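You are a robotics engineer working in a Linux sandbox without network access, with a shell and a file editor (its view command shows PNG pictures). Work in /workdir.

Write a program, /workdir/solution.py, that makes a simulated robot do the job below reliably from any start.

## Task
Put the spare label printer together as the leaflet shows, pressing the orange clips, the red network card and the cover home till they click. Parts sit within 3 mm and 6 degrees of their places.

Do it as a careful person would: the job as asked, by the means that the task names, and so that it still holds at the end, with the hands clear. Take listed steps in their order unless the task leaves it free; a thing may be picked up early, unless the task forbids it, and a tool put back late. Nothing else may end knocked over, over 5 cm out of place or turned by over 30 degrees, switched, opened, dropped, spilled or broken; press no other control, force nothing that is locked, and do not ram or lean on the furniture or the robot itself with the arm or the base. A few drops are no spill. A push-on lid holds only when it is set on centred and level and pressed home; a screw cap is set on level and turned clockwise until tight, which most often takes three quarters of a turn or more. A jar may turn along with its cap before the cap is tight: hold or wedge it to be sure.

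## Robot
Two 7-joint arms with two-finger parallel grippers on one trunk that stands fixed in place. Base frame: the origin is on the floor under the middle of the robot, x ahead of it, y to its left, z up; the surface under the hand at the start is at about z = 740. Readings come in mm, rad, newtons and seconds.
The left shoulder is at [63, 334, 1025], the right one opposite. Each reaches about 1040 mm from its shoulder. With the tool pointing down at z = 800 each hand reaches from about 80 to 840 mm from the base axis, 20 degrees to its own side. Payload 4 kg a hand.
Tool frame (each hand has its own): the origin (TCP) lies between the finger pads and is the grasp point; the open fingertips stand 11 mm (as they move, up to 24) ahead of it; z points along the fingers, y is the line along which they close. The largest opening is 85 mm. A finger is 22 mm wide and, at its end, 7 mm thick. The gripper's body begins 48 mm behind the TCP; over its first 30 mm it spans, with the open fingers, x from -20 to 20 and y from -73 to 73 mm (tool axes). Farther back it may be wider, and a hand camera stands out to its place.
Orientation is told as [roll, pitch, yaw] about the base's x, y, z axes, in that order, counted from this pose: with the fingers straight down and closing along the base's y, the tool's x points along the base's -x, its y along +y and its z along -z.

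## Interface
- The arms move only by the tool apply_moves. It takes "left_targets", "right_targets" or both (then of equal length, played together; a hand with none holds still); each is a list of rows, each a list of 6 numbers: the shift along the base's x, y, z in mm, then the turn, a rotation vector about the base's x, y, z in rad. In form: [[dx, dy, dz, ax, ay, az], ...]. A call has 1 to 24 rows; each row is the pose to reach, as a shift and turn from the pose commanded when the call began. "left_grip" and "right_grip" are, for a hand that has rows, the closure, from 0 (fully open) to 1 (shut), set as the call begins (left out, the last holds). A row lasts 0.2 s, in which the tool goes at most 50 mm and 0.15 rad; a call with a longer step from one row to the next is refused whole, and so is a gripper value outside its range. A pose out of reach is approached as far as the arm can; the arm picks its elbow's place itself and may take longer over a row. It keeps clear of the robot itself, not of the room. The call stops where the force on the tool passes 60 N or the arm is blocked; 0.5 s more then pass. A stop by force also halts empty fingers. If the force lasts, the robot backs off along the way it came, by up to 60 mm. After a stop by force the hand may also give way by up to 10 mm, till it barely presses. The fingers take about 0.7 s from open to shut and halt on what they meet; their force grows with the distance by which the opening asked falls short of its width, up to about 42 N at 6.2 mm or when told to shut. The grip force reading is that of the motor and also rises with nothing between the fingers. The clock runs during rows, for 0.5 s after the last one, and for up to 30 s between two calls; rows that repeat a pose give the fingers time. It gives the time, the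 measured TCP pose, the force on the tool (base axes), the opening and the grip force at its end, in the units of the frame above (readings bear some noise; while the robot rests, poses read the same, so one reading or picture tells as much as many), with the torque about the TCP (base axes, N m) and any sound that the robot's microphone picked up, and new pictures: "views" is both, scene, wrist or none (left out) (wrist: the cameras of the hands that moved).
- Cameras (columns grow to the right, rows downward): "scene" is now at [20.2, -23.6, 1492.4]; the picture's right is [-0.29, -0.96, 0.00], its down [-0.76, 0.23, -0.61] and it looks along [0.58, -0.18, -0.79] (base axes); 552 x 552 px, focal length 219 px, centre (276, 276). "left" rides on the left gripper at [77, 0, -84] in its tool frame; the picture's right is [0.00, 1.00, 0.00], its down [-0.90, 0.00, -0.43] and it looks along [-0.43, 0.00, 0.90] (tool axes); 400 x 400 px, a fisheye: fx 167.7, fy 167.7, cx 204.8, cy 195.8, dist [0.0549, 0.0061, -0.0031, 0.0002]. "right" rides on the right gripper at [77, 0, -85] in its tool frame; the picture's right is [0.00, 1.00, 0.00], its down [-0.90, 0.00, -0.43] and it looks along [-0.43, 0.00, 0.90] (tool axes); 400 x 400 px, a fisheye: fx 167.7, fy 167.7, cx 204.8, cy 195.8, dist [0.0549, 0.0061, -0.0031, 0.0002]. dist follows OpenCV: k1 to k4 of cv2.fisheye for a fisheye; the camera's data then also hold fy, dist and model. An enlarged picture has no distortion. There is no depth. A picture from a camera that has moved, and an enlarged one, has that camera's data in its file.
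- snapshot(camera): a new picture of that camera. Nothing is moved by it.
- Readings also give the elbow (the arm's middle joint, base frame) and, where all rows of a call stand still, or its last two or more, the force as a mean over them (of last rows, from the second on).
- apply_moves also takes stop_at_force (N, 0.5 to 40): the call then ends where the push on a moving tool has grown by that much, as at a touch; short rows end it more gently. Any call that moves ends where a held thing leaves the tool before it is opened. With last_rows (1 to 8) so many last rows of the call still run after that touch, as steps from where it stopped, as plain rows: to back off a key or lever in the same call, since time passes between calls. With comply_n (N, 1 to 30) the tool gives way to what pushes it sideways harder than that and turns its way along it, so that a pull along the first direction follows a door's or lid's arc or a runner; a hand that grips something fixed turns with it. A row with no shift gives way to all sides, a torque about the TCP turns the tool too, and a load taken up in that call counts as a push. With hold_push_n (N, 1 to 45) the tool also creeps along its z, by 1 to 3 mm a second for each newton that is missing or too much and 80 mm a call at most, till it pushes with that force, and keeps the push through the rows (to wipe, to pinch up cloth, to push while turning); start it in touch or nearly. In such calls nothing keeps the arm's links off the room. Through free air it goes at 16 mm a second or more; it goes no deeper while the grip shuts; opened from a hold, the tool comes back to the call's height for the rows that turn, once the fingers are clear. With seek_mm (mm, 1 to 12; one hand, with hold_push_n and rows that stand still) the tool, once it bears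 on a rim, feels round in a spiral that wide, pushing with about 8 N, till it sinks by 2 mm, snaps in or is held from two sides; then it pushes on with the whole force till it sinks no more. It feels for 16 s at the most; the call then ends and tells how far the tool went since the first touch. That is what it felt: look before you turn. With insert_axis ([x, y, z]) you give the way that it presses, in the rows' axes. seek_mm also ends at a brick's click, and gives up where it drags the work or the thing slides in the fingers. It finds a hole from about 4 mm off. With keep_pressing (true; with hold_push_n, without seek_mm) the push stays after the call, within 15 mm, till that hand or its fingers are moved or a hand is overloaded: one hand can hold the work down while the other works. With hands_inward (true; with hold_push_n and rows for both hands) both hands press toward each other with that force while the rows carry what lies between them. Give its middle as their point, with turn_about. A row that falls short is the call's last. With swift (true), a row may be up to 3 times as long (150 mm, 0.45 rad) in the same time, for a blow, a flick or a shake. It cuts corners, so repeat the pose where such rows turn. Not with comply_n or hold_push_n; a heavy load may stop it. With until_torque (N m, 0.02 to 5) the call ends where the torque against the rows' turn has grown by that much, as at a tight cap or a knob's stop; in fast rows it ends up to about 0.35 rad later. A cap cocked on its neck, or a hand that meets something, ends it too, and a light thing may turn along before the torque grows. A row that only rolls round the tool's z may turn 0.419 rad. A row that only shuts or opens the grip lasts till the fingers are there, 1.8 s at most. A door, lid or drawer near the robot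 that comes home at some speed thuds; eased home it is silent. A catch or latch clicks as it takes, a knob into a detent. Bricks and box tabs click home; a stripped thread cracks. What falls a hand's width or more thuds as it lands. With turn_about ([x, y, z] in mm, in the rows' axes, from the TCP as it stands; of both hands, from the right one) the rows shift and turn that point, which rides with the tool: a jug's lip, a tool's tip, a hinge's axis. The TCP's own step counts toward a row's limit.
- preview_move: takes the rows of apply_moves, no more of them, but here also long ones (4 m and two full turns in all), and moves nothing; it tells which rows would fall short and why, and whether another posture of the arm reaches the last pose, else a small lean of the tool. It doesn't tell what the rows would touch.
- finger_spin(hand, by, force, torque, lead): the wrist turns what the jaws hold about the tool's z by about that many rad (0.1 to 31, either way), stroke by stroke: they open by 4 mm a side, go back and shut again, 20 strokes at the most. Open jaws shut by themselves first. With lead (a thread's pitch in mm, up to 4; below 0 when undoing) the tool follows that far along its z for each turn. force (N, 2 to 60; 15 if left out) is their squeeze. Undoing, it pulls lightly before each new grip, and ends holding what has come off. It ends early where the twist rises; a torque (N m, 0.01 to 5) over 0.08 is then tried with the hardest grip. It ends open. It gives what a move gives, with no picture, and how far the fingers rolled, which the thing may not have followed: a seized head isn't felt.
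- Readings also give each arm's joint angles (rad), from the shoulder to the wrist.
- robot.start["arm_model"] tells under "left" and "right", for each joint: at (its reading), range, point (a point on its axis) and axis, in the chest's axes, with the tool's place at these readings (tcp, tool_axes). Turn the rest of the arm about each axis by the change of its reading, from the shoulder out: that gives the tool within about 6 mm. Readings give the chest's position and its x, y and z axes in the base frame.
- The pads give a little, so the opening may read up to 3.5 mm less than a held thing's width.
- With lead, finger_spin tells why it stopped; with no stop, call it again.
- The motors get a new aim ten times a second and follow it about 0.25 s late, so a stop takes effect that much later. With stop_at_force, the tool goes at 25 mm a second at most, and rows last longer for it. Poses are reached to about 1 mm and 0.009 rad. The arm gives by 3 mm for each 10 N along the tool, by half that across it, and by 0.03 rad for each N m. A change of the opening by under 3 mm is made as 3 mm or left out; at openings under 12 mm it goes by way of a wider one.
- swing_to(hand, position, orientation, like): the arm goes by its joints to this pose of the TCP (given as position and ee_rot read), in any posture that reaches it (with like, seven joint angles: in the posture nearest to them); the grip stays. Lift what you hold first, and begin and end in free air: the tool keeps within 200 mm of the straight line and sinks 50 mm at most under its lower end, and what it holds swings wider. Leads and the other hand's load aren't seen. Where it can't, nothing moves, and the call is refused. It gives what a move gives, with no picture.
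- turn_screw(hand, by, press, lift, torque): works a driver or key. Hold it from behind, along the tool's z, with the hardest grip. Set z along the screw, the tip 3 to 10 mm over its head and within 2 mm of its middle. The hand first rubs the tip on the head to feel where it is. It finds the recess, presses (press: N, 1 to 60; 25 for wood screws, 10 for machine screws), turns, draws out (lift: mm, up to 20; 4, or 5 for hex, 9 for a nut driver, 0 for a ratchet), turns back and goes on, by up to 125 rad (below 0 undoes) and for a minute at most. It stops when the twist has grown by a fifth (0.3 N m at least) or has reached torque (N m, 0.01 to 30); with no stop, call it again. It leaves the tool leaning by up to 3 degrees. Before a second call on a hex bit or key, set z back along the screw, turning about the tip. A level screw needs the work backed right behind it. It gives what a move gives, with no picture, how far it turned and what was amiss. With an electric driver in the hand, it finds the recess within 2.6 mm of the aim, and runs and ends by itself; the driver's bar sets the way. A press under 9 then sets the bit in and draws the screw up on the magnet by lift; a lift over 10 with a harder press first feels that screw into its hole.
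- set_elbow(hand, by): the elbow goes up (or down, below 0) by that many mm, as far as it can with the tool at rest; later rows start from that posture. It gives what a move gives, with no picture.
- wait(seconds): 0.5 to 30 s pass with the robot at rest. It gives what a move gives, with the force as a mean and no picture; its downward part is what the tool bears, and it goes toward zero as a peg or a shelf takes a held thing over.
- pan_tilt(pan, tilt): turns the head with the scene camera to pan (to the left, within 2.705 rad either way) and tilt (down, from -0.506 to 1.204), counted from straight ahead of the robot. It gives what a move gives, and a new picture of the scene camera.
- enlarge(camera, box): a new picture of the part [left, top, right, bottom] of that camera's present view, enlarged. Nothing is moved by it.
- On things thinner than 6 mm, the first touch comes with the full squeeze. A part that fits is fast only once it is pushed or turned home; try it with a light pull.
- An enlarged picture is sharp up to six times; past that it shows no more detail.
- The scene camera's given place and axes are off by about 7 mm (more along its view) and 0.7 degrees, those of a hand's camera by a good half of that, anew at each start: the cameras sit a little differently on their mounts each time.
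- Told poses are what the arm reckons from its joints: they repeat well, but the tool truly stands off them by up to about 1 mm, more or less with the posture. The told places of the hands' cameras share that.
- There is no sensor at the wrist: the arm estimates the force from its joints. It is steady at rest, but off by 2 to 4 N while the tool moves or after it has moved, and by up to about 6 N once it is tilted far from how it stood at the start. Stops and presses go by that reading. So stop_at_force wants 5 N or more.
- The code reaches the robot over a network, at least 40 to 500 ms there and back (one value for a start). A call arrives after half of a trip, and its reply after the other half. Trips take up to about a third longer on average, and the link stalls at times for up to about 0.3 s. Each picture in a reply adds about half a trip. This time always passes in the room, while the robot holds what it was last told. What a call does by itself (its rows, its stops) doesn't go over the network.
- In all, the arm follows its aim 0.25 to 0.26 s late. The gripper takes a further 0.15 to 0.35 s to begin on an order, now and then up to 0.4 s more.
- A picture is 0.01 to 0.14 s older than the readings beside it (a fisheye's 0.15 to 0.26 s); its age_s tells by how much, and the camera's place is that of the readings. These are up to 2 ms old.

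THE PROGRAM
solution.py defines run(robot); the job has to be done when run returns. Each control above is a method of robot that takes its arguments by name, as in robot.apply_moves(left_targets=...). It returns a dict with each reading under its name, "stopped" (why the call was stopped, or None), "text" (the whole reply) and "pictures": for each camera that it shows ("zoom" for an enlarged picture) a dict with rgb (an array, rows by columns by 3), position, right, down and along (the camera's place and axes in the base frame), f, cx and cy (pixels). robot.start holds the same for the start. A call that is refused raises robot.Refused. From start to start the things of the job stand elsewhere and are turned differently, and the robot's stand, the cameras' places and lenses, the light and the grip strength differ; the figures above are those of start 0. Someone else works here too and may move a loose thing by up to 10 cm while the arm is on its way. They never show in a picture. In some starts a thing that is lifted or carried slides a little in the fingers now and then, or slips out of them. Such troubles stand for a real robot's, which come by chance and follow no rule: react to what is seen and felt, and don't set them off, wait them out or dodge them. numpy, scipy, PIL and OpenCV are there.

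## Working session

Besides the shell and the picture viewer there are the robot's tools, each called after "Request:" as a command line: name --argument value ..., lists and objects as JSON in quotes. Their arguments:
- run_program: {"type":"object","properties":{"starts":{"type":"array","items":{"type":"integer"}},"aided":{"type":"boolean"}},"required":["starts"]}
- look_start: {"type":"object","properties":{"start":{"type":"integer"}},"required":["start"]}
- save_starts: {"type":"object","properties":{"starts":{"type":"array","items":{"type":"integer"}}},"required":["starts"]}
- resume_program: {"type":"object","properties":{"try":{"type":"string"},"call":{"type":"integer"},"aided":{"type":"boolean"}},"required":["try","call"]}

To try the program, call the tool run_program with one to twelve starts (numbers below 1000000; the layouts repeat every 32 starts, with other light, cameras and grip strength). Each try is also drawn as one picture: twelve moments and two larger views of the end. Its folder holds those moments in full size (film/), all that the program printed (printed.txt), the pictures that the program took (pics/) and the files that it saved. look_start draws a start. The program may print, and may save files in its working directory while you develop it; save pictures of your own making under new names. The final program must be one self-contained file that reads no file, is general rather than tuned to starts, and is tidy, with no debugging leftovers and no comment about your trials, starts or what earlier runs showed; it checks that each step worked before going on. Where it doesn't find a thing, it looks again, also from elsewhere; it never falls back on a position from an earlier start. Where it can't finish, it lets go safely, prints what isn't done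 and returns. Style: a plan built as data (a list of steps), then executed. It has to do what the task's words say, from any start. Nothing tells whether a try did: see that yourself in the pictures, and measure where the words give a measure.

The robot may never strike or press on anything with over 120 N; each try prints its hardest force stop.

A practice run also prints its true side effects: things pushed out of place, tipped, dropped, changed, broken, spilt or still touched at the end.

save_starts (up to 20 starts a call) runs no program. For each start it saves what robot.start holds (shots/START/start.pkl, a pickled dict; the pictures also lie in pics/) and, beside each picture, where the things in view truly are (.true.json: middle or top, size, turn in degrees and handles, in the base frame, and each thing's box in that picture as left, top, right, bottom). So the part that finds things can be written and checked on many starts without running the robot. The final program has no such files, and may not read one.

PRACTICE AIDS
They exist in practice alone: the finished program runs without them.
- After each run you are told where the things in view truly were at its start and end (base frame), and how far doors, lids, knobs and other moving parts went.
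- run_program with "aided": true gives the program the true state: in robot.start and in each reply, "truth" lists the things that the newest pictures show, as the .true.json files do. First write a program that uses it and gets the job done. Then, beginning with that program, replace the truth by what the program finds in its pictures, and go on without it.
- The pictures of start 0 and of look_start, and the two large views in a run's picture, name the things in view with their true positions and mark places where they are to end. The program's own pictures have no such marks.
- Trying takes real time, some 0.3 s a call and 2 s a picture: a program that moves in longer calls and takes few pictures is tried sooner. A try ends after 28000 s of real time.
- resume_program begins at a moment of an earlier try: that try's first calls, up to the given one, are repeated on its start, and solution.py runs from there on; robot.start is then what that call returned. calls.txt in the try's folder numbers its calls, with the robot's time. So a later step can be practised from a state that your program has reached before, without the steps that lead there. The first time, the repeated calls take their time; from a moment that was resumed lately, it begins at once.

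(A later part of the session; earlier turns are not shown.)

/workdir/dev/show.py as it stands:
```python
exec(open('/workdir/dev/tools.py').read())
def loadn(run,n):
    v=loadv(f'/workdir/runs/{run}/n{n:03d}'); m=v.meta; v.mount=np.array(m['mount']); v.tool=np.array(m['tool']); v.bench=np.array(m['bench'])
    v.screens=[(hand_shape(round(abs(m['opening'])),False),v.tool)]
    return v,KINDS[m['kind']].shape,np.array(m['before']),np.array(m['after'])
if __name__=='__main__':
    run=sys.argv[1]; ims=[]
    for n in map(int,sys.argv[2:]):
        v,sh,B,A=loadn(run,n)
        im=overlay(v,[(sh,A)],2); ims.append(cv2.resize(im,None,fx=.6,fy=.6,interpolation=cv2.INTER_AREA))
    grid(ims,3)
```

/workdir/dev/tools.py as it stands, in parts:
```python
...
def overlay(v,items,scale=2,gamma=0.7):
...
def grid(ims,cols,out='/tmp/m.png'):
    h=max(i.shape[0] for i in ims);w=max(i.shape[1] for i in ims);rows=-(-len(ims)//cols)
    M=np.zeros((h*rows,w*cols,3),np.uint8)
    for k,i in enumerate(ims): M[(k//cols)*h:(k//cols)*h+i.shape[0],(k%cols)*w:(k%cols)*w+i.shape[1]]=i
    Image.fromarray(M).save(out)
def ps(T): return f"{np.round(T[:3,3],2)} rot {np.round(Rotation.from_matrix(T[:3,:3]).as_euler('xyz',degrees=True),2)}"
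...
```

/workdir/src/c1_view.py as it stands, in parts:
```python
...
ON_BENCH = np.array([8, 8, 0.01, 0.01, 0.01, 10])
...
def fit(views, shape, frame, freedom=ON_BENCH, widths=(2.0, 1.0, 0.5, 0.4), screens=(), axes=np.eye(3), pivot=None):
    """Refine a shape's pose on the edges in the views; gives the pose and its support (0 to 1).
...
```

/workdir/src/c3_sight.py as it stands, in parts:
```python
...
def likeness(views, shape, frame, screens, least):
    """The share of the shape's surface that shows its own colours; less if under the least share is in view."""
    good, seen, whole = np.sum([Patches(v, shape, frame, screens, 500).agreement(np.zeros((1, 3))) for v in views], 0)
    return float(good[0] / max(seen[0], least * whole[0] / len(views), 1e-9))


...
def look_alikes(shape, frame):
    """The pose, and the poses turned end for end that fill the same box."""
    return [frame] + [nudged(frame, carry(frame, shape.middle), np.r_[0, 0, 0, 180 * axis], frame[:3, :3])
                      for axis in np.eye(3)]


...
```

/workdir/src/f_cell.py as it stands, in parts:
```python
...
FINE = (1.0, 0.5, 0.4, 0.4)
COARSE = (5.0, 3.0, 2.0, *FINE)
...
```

```bash
cd /workdir; cat runs/017_start2/log.txt | cut -c1-200 | head -130; cat dev/tools.py
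```

```text
    1 calibrate base 0.65 d [-5.9, -2.2, -0.0] a [-0.0, 0.0, 0.5]
      find leaflet [0.42]
      find board [0.42]
      find cover [0.58]
      find roll [0.67]
      find guide [0.67, 0.63]
      find card [0.76]
      find head [0.63]
      find clip [0.49, 0.45]
      find roller [0.56, 0.13, 0.11, 0.05, 0.03]
      find battery [0.58]
      find bar [0.38, 0.17, 0.15, 0.14, 0.11, 0.09, 0.09, 0.08, 0.05, 0.04]
      survey: [] 14 25961
platen roller direct right 4.1 16.0 (34, 26)
    2 sight roller 0.75 d [-0.7, 0.1, -0.0] a [0.0, -0.0, -0.2]
    3 sight roller 0.77 d [0.4, 0.0, -0.0] a [0.0, 0.0, 0.0]
    4 load 0.71 0.76 roller 0.71 d [0.2, 0.1, 0.0] a [-0.0, 0.2, -0.2]
    5 load 0.71 0.75 roller 0.71 d [-0.1, -0.1, 0.0] a [0.0, 0.1, 0.1]
    6 base base 0.75 d [-0.1, -0.0, -0.0] a [0.0, -0.0, -0.1]
    7 load 0.72 0.75 roller 0.72 d [0.2, 0.1, 0.0] a [-0.0, 0.0, -0.0]
    8 base base 0.78 d [0.1, 0.2, -0.2] a [0.0, -0.0, -0.1]
    9 in roller 0.00 d [-0.1, 0.3, 0.8] a [-0.0, 0.2, 0.1]
   10 round base 0.64 d [-0.1, -0.1, 0.2] a [0.0, 0.0, 0.1]
   11 check roller 0.59 d [0.1, -0.0, -1.1] a [3.7, 0.8, -0.1]
left clip direct right 2.4 29.0 (47, 39)
   12 sight clip 0.80 d [1.2, -0.6, -0.0] a [0.0, 0.0, -0.2]
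   13 sight clip 0.70 d [0.1, 0.0, 0.0] a [0.0, 0.0, 0.1]
left clip: the fingers shut to 0 mm on the clip
   14 calibrate base 0.66 d [0.1, -0.0, 0.0] a [-0.0, 0.0, 0.1]
      find clip [0.51, 0.49]
      survey: [('clip', [749, -287, 750], [0.0, -0.0, 1.0]), ('clip', [517, -393, 750], [0.0, -0.0, 1.0])] 14 21562
left clip direct right 3.2 29.0 (47, 39)
   15 sight clip 0.83 d [-0.4, -0.4, 0.0] a [0.0, 0.0, -0.2]
   16 sight clip 0.75 d [-0.3, -0.6, -0.0] a [0.0, 0.0, 0.0]
   17 load 0.72 0.75 clip 0.72 d [0.6, -0.5, 0.0] a [0.0, 0.3, 0.0]
   18 load 0.78 0.80 clip 0.78 d [0.1, 0.3, 0.0] a [-0.0, -0.1, 0.1]
   19 base base 0.71 d [0.2, 0.2, -0.1] a [0.0, -0.0, -0.1]
   20 load 0.82 0.84 clip 0.82 d [-0.1, 0.2, 0.0] a [-0.0, -0.2, -0.0]
   21 base base 0.71 d [0.1, -0.2, -0.0] a [0.0, -0.0, 0.0]
   22 in clip 0.00 d [-0.1, 0.0, 0.6] a [0.0, -0.0, 0.2]
   23 pressed snap clip 0.00 d [-0.6, 0.1, -0.9] a [0.3, -0.1, 0.2]
   24 round base 0.65 d [-0.2, -0.0, 0.0] a [0.0, 0.0, 0.1]
   25 check clip 0.56 d [0.1, -0.0, -0.4] a [1.1, -2.2, -0.4]
right clip direct right 2.3 29.0 (47, 39)
   26 sight clip 0.74 d [0.8, 0.3, 0.0] a [0.0, 0.0, -0.2]
   27 sight clip 0.64 d [-0.3, -0.2, 0.0] a [0.0, 0.0, 0.1]
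   28 load 0.52 0.54 clip 0.52 d [-0.7, -0.0, -0.0] a [-0.0, 0.1, 0.0]
   29 load 0.79 0.86 clip 0.79 d [0.7, 0.1, 0.0] a [0.0, 0.2, -0.0]
   30 base base 0.72 d [0.2, 0.2, 0.0] a [0.0, -0.0, 0.0]
   31 load 0.75 0.80 clip 0.75 d [0.4, -0.1, 0.0] a [0.0, -0.1, 0.0]
   32 base base 0.71 d [0.0, -0.2, -0.1] a [0.0, -0.0, -0.1]
   33 in clip 0.00 d [-0.4, 0.3, 0.4] a [0.1, -0.0, -0.0]
   34 pressed snap clip 0.00 d [-0.4, 0.2, -0.9] a [0.2, -0.2, -0.1]
   35 round base 0.66 d [-0.2, 0.0, 0.1] a [-0.0, 0.0, 0.0]
   36 check clip 0.66 d [-0.2, -0.0, -0.6] a [1.5, -1.1, 0.1]
print head direct right 2.9 16.0 (34, 26)
   37 sight head 0.80 d [0.3, -0.3, -0.0] a [-0.0, -0.0, 0.0]
   38 sight head 0.76 d [0.0, 0.1, -0.0] a [-0.0, -0.0, -0.0]
   39 load 0.63 0.69 head 0.63 d [-0.1, -0.1, 0.0] a [0.0, 0.1, -0.1]
   40 load 0.59 0.63 head 0.59 d [0.1, -0.3, 0.0] a [0.0, 0.1, 0.1]
   41 base base 0.73 d [0.0, 0.3, -0.1] a [-0.0, 0.0, -0.1]
   42 load 0.59 0.63 head 0.59 d [0.0, -0.1, 0.0] a [0.0, 0.2, -0.1]
   43 base base 0.71 d [0.1, 0.2, 0.0] a [-0.0, 0.0, -0.0]
   44 in head 0.00 d [0.3, 0.0, 0.7] a [-0.1, -0.4, 0.1]
   45 round base 0.64 d [-0.4, -0.3, 0.1] a [0.0, 0.0, 0.1]
   46 check head 0.68 d [0.3, -0.4, -0.2] a [1.9, 0.2, 0.3]
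peel bar direct right 2.0 10.0 (28, 20)
   47 sight bar 0.54 d [0.9, -0.8, 0.0] a [-0.0, -0.0, -0.5]
   48 sight bar 0.54 d [0.2, 1.1, -0.0] a [-0.0, 0.0, -0.0]
   49 load 0.75 0.81 bar 0.75 d [0.0, -0.1, 0.0] a [-0.0, -0.1, -0.5]
   50 load 0.74 0.83 bar 0.74 d [-0.1, -0.4, 0.0] a [0.0, 0.0, -0.0]
   51 base base 0.80 d [0.0, 0.4, 0.0] a [-0.0, -0.0, 0.0]
   52 load 0.81 0.88 bar 0.81 d [0.1, -0.1, 0.0] a [-0.0, 0.0, 0.0]
   53 base base 0.80 d [0.3, 0.1, 0.0] a [-0.0, -0.0, 0.0]
   54 in bar 0.00 d [-0.1, 0.6, 2.0] a [0.2, 0.1, -0.0]
   55 round base 0.64 d [-0.3, -0.6, -0.1] a [0.0, 0.0, -0.1]
   56 check bar 0.78 d [0.6, 2.3, -3.3] a [19.1, 0.4, -0.0]
peel bar direct right 7.1 10.0 (28, 20)
   57 sight bar 0.75 d [2.1, 2.4, -0.8] a [-0.0, 0.1, 0.3]
   58 sight bar 0.65 d [-0.3, 0.3, -0.1] a [-0.0, 0.0, 0.0]
   59 load 0.40 0.50 bar 0.50 d [-8.4, -0.5, -23.9] a [0.3, -40.9, 1.1]
peel bar: the bar slipped out of the fingers
   60 calibrate base 0.61 d [-3.0, -12.1, 0.0] a [-0.0, -0.0, -1.4]
      find bar [0.13, 0.11, 0.11, 0.1, 0.09, 0.09, 0.08, 0.06, 0.0]
      find bar [0.22, 0.14, 0.13, 0.11, 0.11, 0.11, 0.1, 0.09, 0.08, 0.01]
      find bar [0.41, 0.22, 0.14, 0.13, 0.12, 0.11, 0.11, 0.11, 0.1, 0.09, 0.08, 0.01]
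      find bar [0.41, 0.3, 0.25, 0.22, 0.14, 0.13, 0.12, 0.11, 0.11, 0.11, 0.1, 0.09, 0.08, 0.02, 0.01, 0.0]
      survey: [('bar', [504, -281, 767], [-0.0, 0.6, 0.8])] 14 21279
peel bar: the bar can't be taken where it lies
   61 calibrate base 0.65 d [0.2, -0.0, 0.0] a [-0.0, 0.0, -0.0]
      find bar [0.13, 0.13, 0.09, 0.09, 0.09, 0.08, 0.07, 0.06, 0.05]
      find bar [0.17, 0.17, 0.14, 0.13, 0.11, 0.09, 0.08, 0.07, 0.07, 0.06]
      find bar [0.17, 0.17, 0.16, 0.14, 0.13, 0.11, 0.09, 0.08, 0.07, 0.07, 0.07, 0.06, 0.03]
      find bar [0.32, 0.24, 0.17, 0.17, 0.16, 0.14, 0.13, 0.11, 0.09, 0.09, 0.08, 0.07, 0.07, 0.07, 0.06, 0.03, 0.02]
      survey: [('bar', [217, -506, 801], [-0.16, -0.38, 0.91])] 14 20946
peel bar direct right 2.7 10.0 (28, 20)
   62 sight bar 0.40 d [0.1, -0.9, -0.4] a [-0.1, -0.2, 0.4]
   63 sight bar 0.41 d [-6.4, -0.4, -1.3] a [-0.0, -0.0, 0.0]
peel bar direct right 2.7 10.0 (28, 20)
   64 sight bar 0.43 d [5.1, 0.1, 0.9] a [-0.0, -180.0, -0.0]
peel bar via right 13.2 10.0 (28, 20)
   65 sight bar 0.44 d [-2.3, -0.1, -0.4] a [-0.0, 0.0, 0.0]
   66 sight bar 0.38 d [3.2, -1.6, 1.2] a [0.0, -0.1, -0.2]
peel bar: the fingers shut to 0 mm on the bar
   67 calibrate base 0.62 d [0.1, 0.0, 0.0] a [-0.0, -0.0, -0.0]
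      find bar [0.13, 0.1, 0.09, 0.09, 0.09, 0.09, 0.08, 0.04, 0.04]
      find bar [0.23, 0.19, 0.16, 0.16, 0.12, 0.09, 0.09, 0.09, 0.08, 0.05, 0.04]
      find bar [0.23, 0.19, 0.16, 0.16, 0.12, 0.09, 0.09, 0.09, 0.08, 0.05, 0.05, 0.04, 0.03, 0.0]
      find bar [0.38, 0.23, 0.19, 0.16, 0.16, 0.12, 0.1, 0.09, 0.09, 0.09, 0.08, 0.05, 0.05, 0.04, 0.03, 0.03, 0.02, 0.0]
      survey: [('bar', [218, -506, 801], [0.24, 0.35, 0.9])] 14 21246
peel bar direct right 2.6 10.0 (28, 20)
   68 sight bar 0.34 d [-4.3, 2.4, 0.2] a [0.0, 0.0, 0.0]
peel bar: the bar is not where it was
   69 calibrate base 0.61 d [-0.0, -0.1, -0.0] a [-0.0, -0.0, -0.0]
      find bar [0.28, 0.13, 0.09, 0.09, 0.08, 0.08, 0.08, 0.05, 0.01, 0.01]
      find bar [0.28, 0.17, 0.17, 0.13, 0.12, 0.09, 0.08, 0.08, 0.08, 0.06, 0.01, 0.01]
      find bar [0.45, 0.28, 0.17, 0.17, 0.13, 0.12, 0.09, 0.08, 0.08, 0.08, 0.06, 0.01, 0.01]
      survey: [('bar', [765, -241, 816], [0.23, -0.75, 0.62])] 14 21106
peel bar direct right 6.0 10.0 (28, 20)
   70 sight bar 0.10 d [-1.5, -0.4, 0.2] a [-0.4, 1.2, -1.0]
peel bar: the bar is not where it was
   71 calibrate base 0.61 d [-0.1, -0.1, -0.0] a [-0.0, -0.0, 0.1]
      find bar [0.15, 0.12, 0.11, 0.1, 0.08, 0.07, 0.07, 0.06, 0.05]
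      find bar [0.18, 0.15, 0.14, 0.12, 0.11, 0.1, 0.1, 0.08, 0.07, 0.07, 0.06, 0.05]
      find bar [0.27, 0.24, 0.18, 0.15, 0.14, 0.12, 0.11, 0.11, 0.1, 0.1, 0.08, 0.07, 0.07, 0.06, 0.05]
      find bar [0.34, 0.27, 0.25, 0.24, 0.18, 0.15, 0.14, 0.12, 0.11, 0.11, 0.1, 0.1, 0.08, 0.07, 0.07, 0.06, 0.05, 0.02, 0.0]
      survey: [('bar', [217, -495, 800], [-0.16, -0.35, 0.92])] 14 20983
peel bar direct right 2.8 10.0 (28, 20)
   72 sight bar 0.49 d [-1.5, -0.4, -0.4] a [-0.1, -0.2, 0.5]
   73 sight bar 0.46 d [-5.4, 0.4, -0.8] a [0.0, 0.0, -0.1]
import json,glob,sys,os,time
from PIL import Image, ImageDraw
_src=''.join(open(f).read() for f in sorted(glob.glob('/workdir/src/*.py')))
exec(compile(_src,'src','exec'))
def loadv(name,mount=None):
    name=name.replace('.png','')
    p=json.load(open(name+'.json')); p['rgb']=np.array(Image.open(name+'.png').convert('RGB'))
    v=View(p,mount); v.name=os.path.basename(name); v.meta=p
    return v
def overlay(v,items,scale=2,gamma=0.7):
    im=(255*(v.rgb/255.)**gamma).astype(np.uint8)
    im=cv2.resize(im,None,fx=scale,fy=scale,interpolation=cv2.INTER_CUBIC)
    cols=[(255,0,255),(255,255,0),(0,255,255),(255,0,0),(0,255,0)]
    for k,(sh,fr) in enumerate(items):
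        ch=sh.visible_edges(carry(inv(fr),v.eye)); w=carry(fr,sh.edge_points[ch])
        if not len(w): continue
        w=w[~v.screened(w,[it for j,it in enumerate(items) if j!=k])]
        for p in v.project(w):
            x,y=(p+.5)*scale-.5
            if 0<=x<im.shape[1]-1 and 0<=y<im.shape[0]-1: im[int(round(y)),int(round(x))]=cols[k%5]; 
            if scale>=2 and 0<=x<im.shape[1]-2 and 0<=y<im.shape[0]-2: im[int(y):int(y)+2,int(x):int(x)+2]=cols[k%5]
    cv2.putText(im,getattr(v,'name',''),(3,12),0,0.4,(255,255,0))
    return im
def ortho(v,frame,axis,level,r1,r2,ppm=6,gamma=0.6,grid=10):
    a=np.arange(r1[0],r1[1],1/ppm); b=np.arange(r2[1],r2[0],-1/ppm)
    A,B=np.meshgrid(a,b); P=np.zeros(A.shape+(3,)); ac=[i for i in range(3) if i!=axis]
    P[...,ac[0]]=A;P[...,ac[1]]=B;P[...,axis]=level
    px=v.project(carry(frame,P)).astype(np.float32)
    im=cv2.remap(v.rgb,px[...,0],px[...,1],cv2.INTER_CUBIC)
    im=(255*(im/255.)**gamma).astype(np.uint8)
    for x in range(int(np.ceil(r1[0]/grid)*grid),int(r1[1]),grid):
        u=int(round((x-r1[0])*ppm)); im[::4,u]=(255,255,0); cv2.putText(im,str(x),(u+1,10),0,0.33,(255,255,0))
    for y in range(int(np.ceil(r2[0]/grid)*grid),int(r2[1]),grid):
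        u=min(int(round((r2[1]-y)*ppm)),im.shape[0]-1); im[u,::4]=(255,255,0); cv2.putText(im,str(y),(1,u-2),0,0.33,(255,255,0))
    cv2.putText(im,f"{getattr(v,'name','')} {'xyz'[axis]}={level}",(30,24),0,0.4,(0,255,255))
    return im
def grid(ims,cols,out='/tmp/m.png'):
    h=max(i.shape[0] for i in ims);w=max(i.shape[1] for i in ims);rows=-(-len(ims)//cols)
    M=np.zeros((h*rows,w*cols,3),np.uint8)
    for k,i in enumerate(ims): M[(k//cols)*h:(k//cols)*h+i.shape[0],(k%cols)*w:(k%cols)*w+i.shape[1]]=i
    Image.fromarray(M).save(out)
def ps(T): return f"{np.round(T[:3,3],2)} rot {np.round(Rotation.from_matrix(T[:3,:3]).as_euler('xyz',degrees=True),2)}"
def tri(V,F,obs):
    A=np.zeros((3,3));b=np.zeros(3);L=[]
    for n,px in obs.items():
        v=V[n];d=v.rays(np.array(px,float));P=np.eye(3)-np.outer(d,d);A+=P;b+=P@v.eye;L.append((P,v.eye))
    X=np.linalg.solve(A,b)
    return np.round(carry(inv(F),X),1),np.round([np.linalg.norm(P@(X-e)) for P,e in L],1)
def refine_params(build,P,free,sets,widths=(1.5,1,0.6,0.4,0.3,0.3),pvs=(0.4,0.08),mount_prior=(4,0.6),fprior=ON_BENCH,pprior=2.0,step=1.5):
    """sets: list of dict(views,F,M). Refines params, frames, mounts and a small per-camera-position error."""
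    for width in widths:
        S=Shape(build(P),step,50)
        # barycentric description
        def pts(prisms):
            out=np.zeros((len(S.edge_points),3))
            for i,(pi,ei,sh) in enumerate(bary):
                e=prisms[pi].edges[ei]; out[i]=e[0]+sh*(e[1]-e[0])
            return out
        bary=[]
        for p,w,pi in zip(S.edge_points,S.edge_ways,S.edge_prism):
            E=S.prisms[pi].edges; a=np.array([e[0] for e in E]); b=np.array([e[1] for e in E])
            t=((p-a)*(b-a)).sum(1)/((b-a)**2).sum(1); d=np.linalg.norm(a+np.clip(t,0,1)[:,None]*(b-a)-p,axis=1); k=d.argmin(); bary.append((pi,k,t[k]))
        p0=pts(S.prisms); dP=[(pts(build({**P,k:P[k]+0.01}))-p0)/0.01 for k in free]
        n=len(free); prior=[pprior]*n; rows=[]; groups={}
        for s in sets:
            s['o']=len(prior); prior+=list(s.get('fprior',fprior))+[mount_prior[0]]*3+[mount_prior[1]]*3
            s.setdefault('err',{})
            for v in s['views']:
                g=tuple(np.round(v.told[:3,3]/3)); 
                g=next((h for h in s['err'] if np.abs(np.subtract(h,g)).max()<=1),g); v.g=g
                s['err'].setdefault(g,np.zeros(6))
                if (id(s),g) not in groups: groups[(id(s),g)]=len(prior); prior+=[pvs[0]]*3+[pvs[1]]*3
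        N=len(prior); prior=np.array(prior,float); cur=np.zeros(N)
        pv=lambda x:pose(x[:3],rot(np.radians(x[3:])))
        for s in sets:
            for v in s['views']:
                e=s['err'][v.g]; v.mount=s['M']@pv(e); t=Trace(v,S,s['F'],2.5*width)
                if not len(t.points): continue
                J=np.zeros((len(t.points),N)); T=inv(v.frame)@s['F']
                for k in range(n): J[:,k]=((v.pixels(carry(T,t.points+0.01*dP[k][t.chosen]))-t.pixels)*t.normals).sum(1)/0.01
                piv=carry(s['F'],S.middle); g=groups[(id(s),v.g)]; cur[g:g+6]=e
                for k in range(6):
                    x=np.eye(6)[k]*0.01
                    J[:,s['o']+k]=t.offsets(nudged(s['F'],piv,x))/0.01
                    J[:,s['o']+6+k]=J[:,g+k]=t.offsets(s['F'],v.mount@pv(x))/0.01
                rows.append((t,J/t.scale[:,None]))
        x=np.zeros(N)
        for it in range(8):
            A=np.diag(1/prior**2); b=-(x+cur)/prior**2; tr=[]
            for t,J in rows:
                m,w=t.pull(t.scale*(J@x),width); tr.append(w); w=w/max(width,.5)**2/4
                A+=J.T@(w[:,None]*J); b+=J.T@(w*m)
            x+=np.linalg.solve(A,b)
        P={**P,**{k:P[k]+x[i] for i,k in enumerate(free)}}
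        for s in sets:
            s['F']=nudged(s['F'],carry(s['F'],S.middle),x[s['o']:s['o']+6]); s['M']=s['M']@pv(x[s['o']+6:s['o']+12])
            for g in s['err']: k=groups[(id(s),g)]; s['err'][g]=s['err'][g]+x[k:k+6]
            for v in s['views']: v.mount=s['M']@pv(s['err'][v.g])
        print(width,'support',np.concatenate(tr).mean().round(3))
    sd=np.sqrt(np.diag(np.linalg.inv(A)))
    print(', '.join(f'{k}={P[k]:.2f}'+(f'(+-{sd[i]:.1f})' if sd[i]>0.25 else '') for i,k in enumerate(free)))
    for s in sets: print(ps(s['F']),'|',ps(s['M']),'| err rms',np.round(np.sqrt(np.mean(np.array(list(s['err'].values()))**2,0)),2))
    return P
import pickle
NAMES={'spare printer base':'base','platen roller':'roller','print head':'head','peel bar':'bar','narrow label roll':'roll','roll guide':'guide','battery pack':'battery','bearing clip':'clip','network card':'card','spare printer cover':'cover','parts board':'board'}
def truth_of(s):
    out=[]
    for t in json.load(open(f'/workdir/data/{s}/truth.json')):
        if not any(o['name']==t['name'] and np.linalg.norm(np.subtract(o['centre'],t['centre']))<5 for o in out): out.append(t)
    return out
def dataset(s,pat='s*',mount=None):
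    if mount is None and os.path.exists(f'/workdir/data/cal{s}.pkl'): mount=pickle.load(open(f'/workdir/data/cal{s}.pkl','rb'))['M']
    V=[]
    for f in sorted(glob.glob(f'/workdir/data/{s}/{pat}.png')):
        if not os.path.exists(f[:-4]+'.json'): continue
        v=loadv(f,mount); v.tool=np.array(v.meta['tool']); v.screens=[(hand_shape(85,False),v.tool)]; V.append(v)
    return V
def true_pose(t):
    n=NAMES.get(t['name'],t['name']); c=np.array(t['centre'],float); y=t['yaw']
    sh=globals()[n.upper()]
    if n in('roller','roll'): R=rot_z(y-90)
    elif n=='card': R=rot_z(y)@rot_y(-90)
    else: R=rot_z(y)
    p=c-R@sh.middle
    if n in('base','board','leaflet','cover','bar','guide','battery','clip'): p[2]=t['foot_top_z'][0]
    return sh,pose(p,R)
def seeing(V,sh,F,share=0.6):
    return [v for v in V if v.shows(v.project(carry(F,sh.skin[::max(1,len(sh.skin)//100)]))).mean()>share]
import io,contextlib
def qfit(*a,**k):
    buf=io.StringIO()
    with contextlib.redirect_stdout(buf): P=refine_params(*a,**k)
    print([l for l in buf.getvalue().split('\n') if 'rms' not in l][-3:-1]); return P
def fitted(s): return [(n,globals()[n.upper()],G) for n,G,sup in pickle.load(open(f'/workdir/data/fit{s}.pkl','rb'))]
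def part_sets(name,starts=range(16),share=0.9):
    sets=[]
    for s in starts:
        V=dataset(s)
        for n,sh,G in fitted(s):
            if n==name and (n!='head' or abs(G[2,3]-740)<1.5):
                W=[v for v in seeing(V,sh,G,share)]
                if n=='head': G=pose([*G[:2,3],740],rot_z(heading(G[:3,0])))
                sets.append(dict(views=W,F=G,M=V[0].mount,fprior=np.array([2,2,.3,.01,.01,2]))); break
    return sets
```

```bash
cd /workdir; export OMP_NUM_THREADS=1 OPENBLAS_NUM_THREADS=1; python3 dev/show.py 017_start0 12 13 14 23 24 25 52 53 47
```

```text
(no output)
```

View /tmp/m.png

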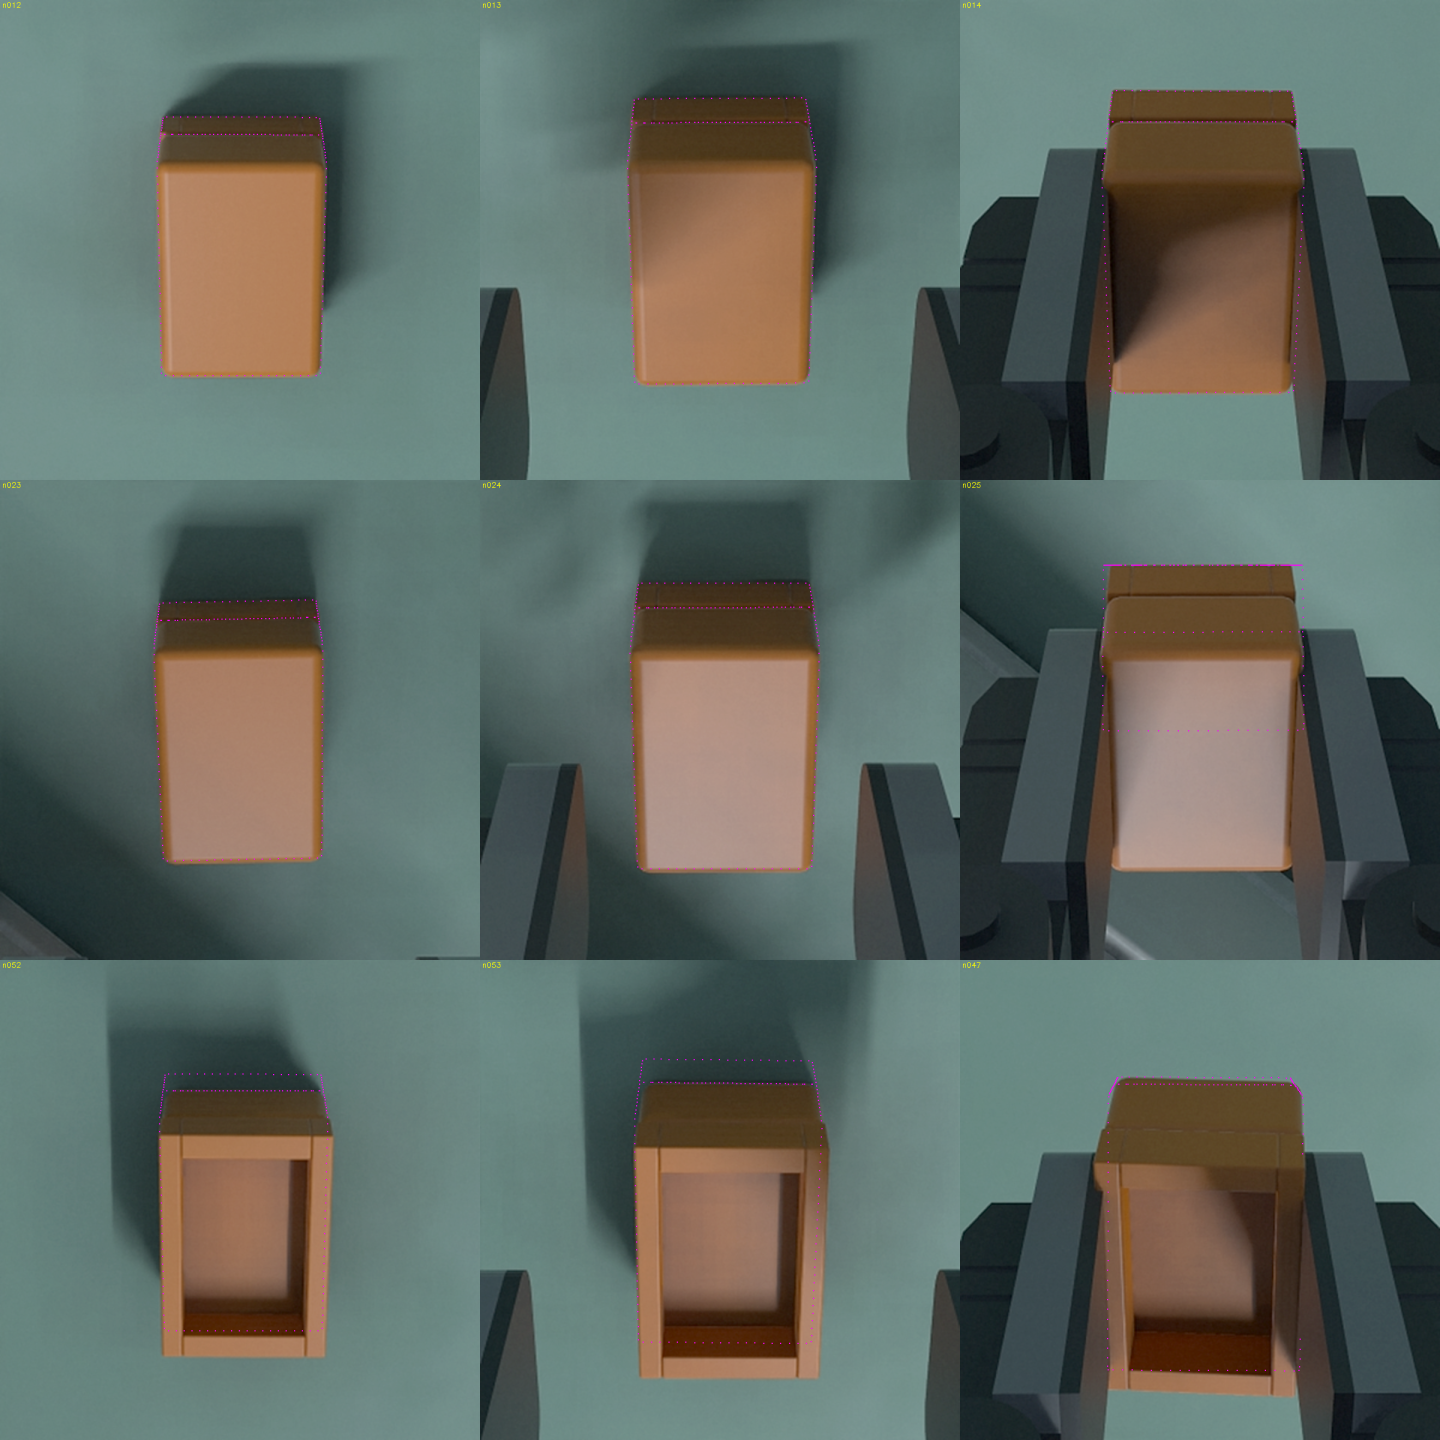

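```bash
cd /workdir; export OMP_NUM_THREADS=1 OPENBLAS_NUM_THREADS=1; python3 dev/show.py 017_start2 47 48 49 52 53 56 57 58 59; grep -n "" runs/017_start2/calls.txt | sed -n 50,66p | cut -c1-200
```

```text
50:50 85.9 s enlarge
51:51 89.0 s apply_moves
52:52 90.3 s wait
53:53 90.8 s enlarge
54:54 91.4 s enlarge
55:55 94.4 s apply_moves
56:56 95.8 s wait
57:57 96.2 s enlarge
58:58 96.7 s enlarge
59:59 114.1 s apply_moves
60:60 117.5 s apply_moves
61:61 119.0 s wait
62:62 119.5 s enlarge
63:63 124.4 s apply_moves
64:64 125.8 s wait
65:65 126.2 s enlarge
66:66 131.1 s apply_moves
```

View /tmp/m.png

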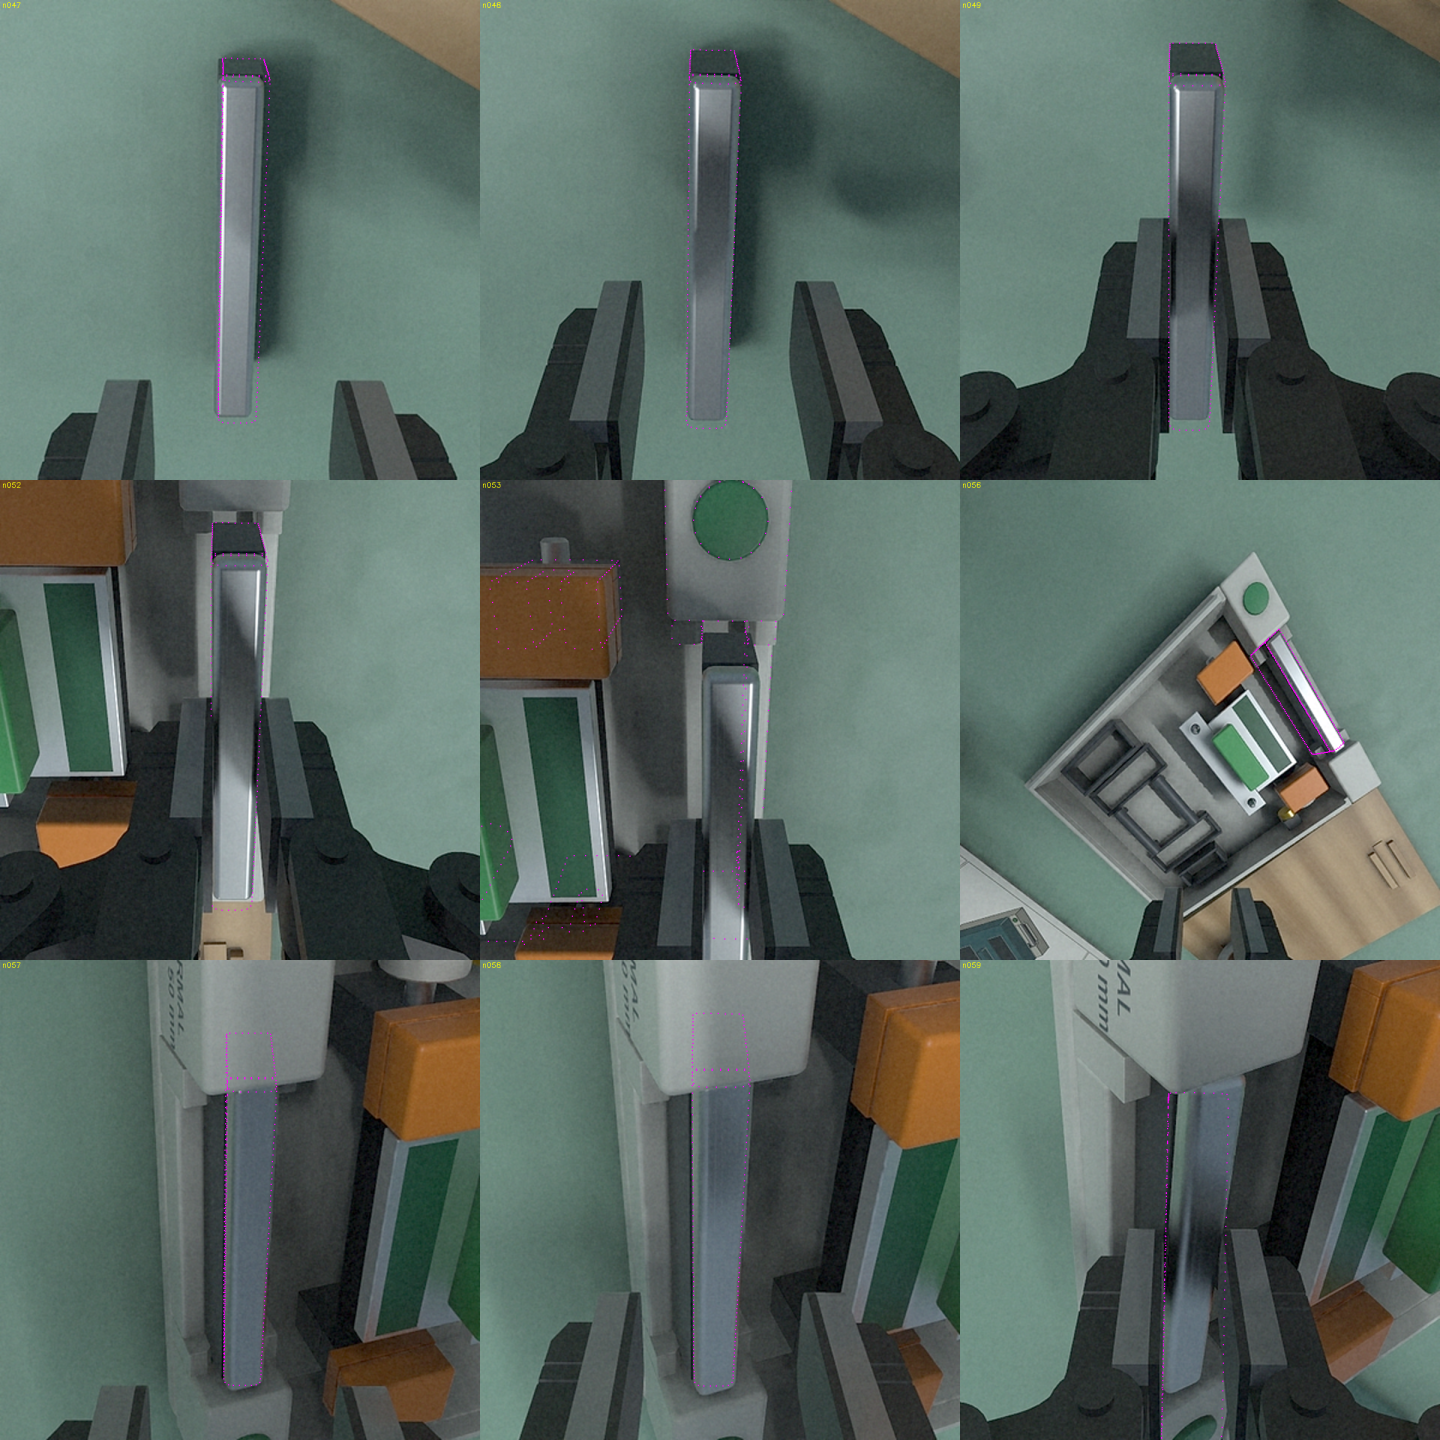

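```bash
cd /workdir; ls runs/017_start2/pics | wc -l; ls runs/017_start2/pics | head -5; ls runs/017_start2/pics | tail -3; grep -c enlarge runs/017_start2/calls.txt; cat runs/017_start2/pics/$(ls runs/017_start2/pics | grep json | tail -1); echo; python3 - <<'E'
import json
seen=set()
for t in json.load(open('/workdir/data/2/truth.json')):
    if t['name'] not in seen: seen.add(t['name']); print(t)
E
du -sh runs; df -h /workdir | tail -1
```

```text
726
000_left.json
000_left.png
000_right.json
000_right.png
000_scene.json
986_zoom.png
990_zoom.json
990_zoom.png
360
{"position": [248.9, -617.8, 881.4], "right": [-0.9368, -0.0066, 0.35], "down": [0.2518, 0.6815, 0.6871], "along": [-0.243, 0.7317, -0.6367], "f": 519.9, "cx": 187.4, "cy": 161.1, "age_s": 0.177}
{'name': 'spare printer base', 'centre': [602.0, -287.0, 767.0], 'size': [168.0, 208.0, 55.0], 'yaw': -91.0, 'tilt': 0, 'foot_top_z': [740.0, 795.0]}
{'name': 'platen roller', 'centre': [516.0, -99.0, 757.0], 'size': [18.0, 18.0, 125.0], 'yaw': 1.0, 'tilt': 90, 'foot_top_z': [747.0, 768.0]}
{'name': 'print head', 'centre': [414.0, -326.0, 751.0], 'size': [82.0, 50.0, 22.0], 'yaw': 7.0, 'tilt': 0, 'foot_top_z': [740.0, 762.0]}
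{'name': 'peel bar', 'centre': [430.0, -48.0, 754.0], 'size': [88.0, 10.0, 28.0], 'yaw': 29.0, 'tilt': 0, 'foot_top_z': [740.0, 768.0]}
{'name': 'narrow label roll', 'centre': [691.0, -99.0, 777.0], 'size': [58.0, 58.0, 52.0], 'yaw': 1.0, 'tilt': 90, 'foot_top_z': [748.0, 806.0]}
{'name': 'roll guide', 'centre': [376.0, 52.0, 767.0], 'size': [16.0, 60.0, 54.0], 'yaw': -48.0, 'tilt': 0, 'foot_top_z': [740.0, 794.0]}
{'name': 'battery pack', 'centre': [756.0, -446.0, 768.0], 'size': [18.0, 50.0, 56.0], 'yaw': 106.0, 'tilt': 0, 'foot_top_z': [740.0, 796.0]}
{'name': 'bearing clip', 'centre': [749.0, -286.0, 748.0], 'size': [20.0, 29.0, 17.0], 'yaw': 157.0, 'tilt': 0, 'foot_top_z': [740.0, 757.0]}
{'name': 'network card', 'centre': [726.0, 59.0, 746.0], 'size': [12.0, 36.0, 52.0], 'yaw': 106.0, 'tilt': 90, 'foot_top_z': [740.0, 752.0]}
{'name': 'spare printer cover', 'centre': [612.0, -648.0, 771.0], 'size': [168.0, 183.0, 63.0], 'yaw': -146.0, 'tilt': 0, 'foot_top_z': [740.0, 803.0]}
{'name': 'thumb nut', 'centre': [515.0, 178.0, 748.0], 'size': [27.0, 27.0, 16.0], 'yaw': 90.0, 'tilt': 0, 'foot_top_z': [740.0, 756.0]}
{'name': 'parts board', 'centre': [617.0, -100.0, 746.0], 'size': [160.0, 250.0, 12.0], 'yaw': -89.0, 'tilt': 0, 'foot_top_z': [740.0, 752.0]}
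{'name': 'guide rail', 'centre': [640.0, 355.0, 756.0], 'size': [330.0, 21.0, 32.0], 'yaw': 0.0, 'tilt': 0, 'foot_top_z': [740.0, 772.0]}
{'name': 'leaflet', 'centre': [919.0, -320.0, 873.0], 'size': [420.0, 193.0, 265.0], 'yaw': -90.0, 'tilt': 0, 'foot_top_z': [740.0, 1005.0]}
1.3G	runs
/dev/vda        252G  2.8G   79G   4% /
```

```bash
cd /workdir; export OMP_NUM_THREADS=1 OPENBLAS_NUM_THREADS=1; cat > /tmp/a.py <<'E'
__name__='x'
exec(open('/workdir/dev/show.py').read())
ims=[]
for n in (52,53,24,25):
    v,sh,B,A=loadn('017_start0',n)
    for f in look_alikes(sh,B)[:2]:
        for w in (FINE,COARSE):
            fr,s=fit([v],sh,f,ON_BENCH,w); l=likeness([v],sh,fr,(),0.1)
            print(n,round(s,2),round(l,2),ps(fr))
    if n>50: ims.append(cv2.resize(overlay(v,[(sh,fr)],2),None,fx=.8,fy=.8,interpolation=cv2.INTER_AREA))
grid(ims,2)
E
python3 /tmp/a.py
```

```text
52 0.53 0.82 [ 500.91 -523.01  737.93] rot [ 0.   -0.    1.12]
52 0.53 0.82 [ 500.91 -523.01  737.93] rot [ 0.   -0.    1.13]
52 0.51 0.81 [ 500.81 -523.13  754.33] rot [-180.     -0.      1.15]
52 0.57 0.87 [ 500.79 -520.55  754.33] rot [-1.8e+02 -0.0e+00  1.0e-02]
53 0.49 0.69 [ 500.98 -523.25  737.93] rot [ 0.   -0.    0.41]
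53 0.49 0.69 [ 500.98 -523.25  737.93] rot [ 0.  -0.   0.4]
53 0.44 0.74 [ 500.75 -522.36  754.33] rot [-180.     -0.      0.46]
53 0.5 0.76 [ 500.73 -520.76  754.33] rot [-180.     -0.     -0.37]
24 0.96 0.48 [ 667.34 -424.81  742.17] rot [ 0.    0.   47.18]
24 0.95 0.48 [ 667.34 -424.81  742.17] rot [ 0.    0.   47.18]
24 0.45 0.49 [ 667.92 -425.35  758.57] rot [-180.      0.     47.33]
24 0.45 0.49 [ 667.92 -425.36  758.57] rot [-180.      0.     47.33]
25 0.94 0.46 [ 667.36 -424.59  792.27] rot [-0.06  0.   46.84]
25 0.94 0.46 [ 667.36 -424.59  792.27] rot [-0.06  0.   46.84]
25 0.4 0.49 [ 667.17 -426.03  808.67] rot [179.94   0.    51.81]
25 0.41 0.48 [ 668.47 -424.51  808.67] rot [179.94   0.    43.15]
```

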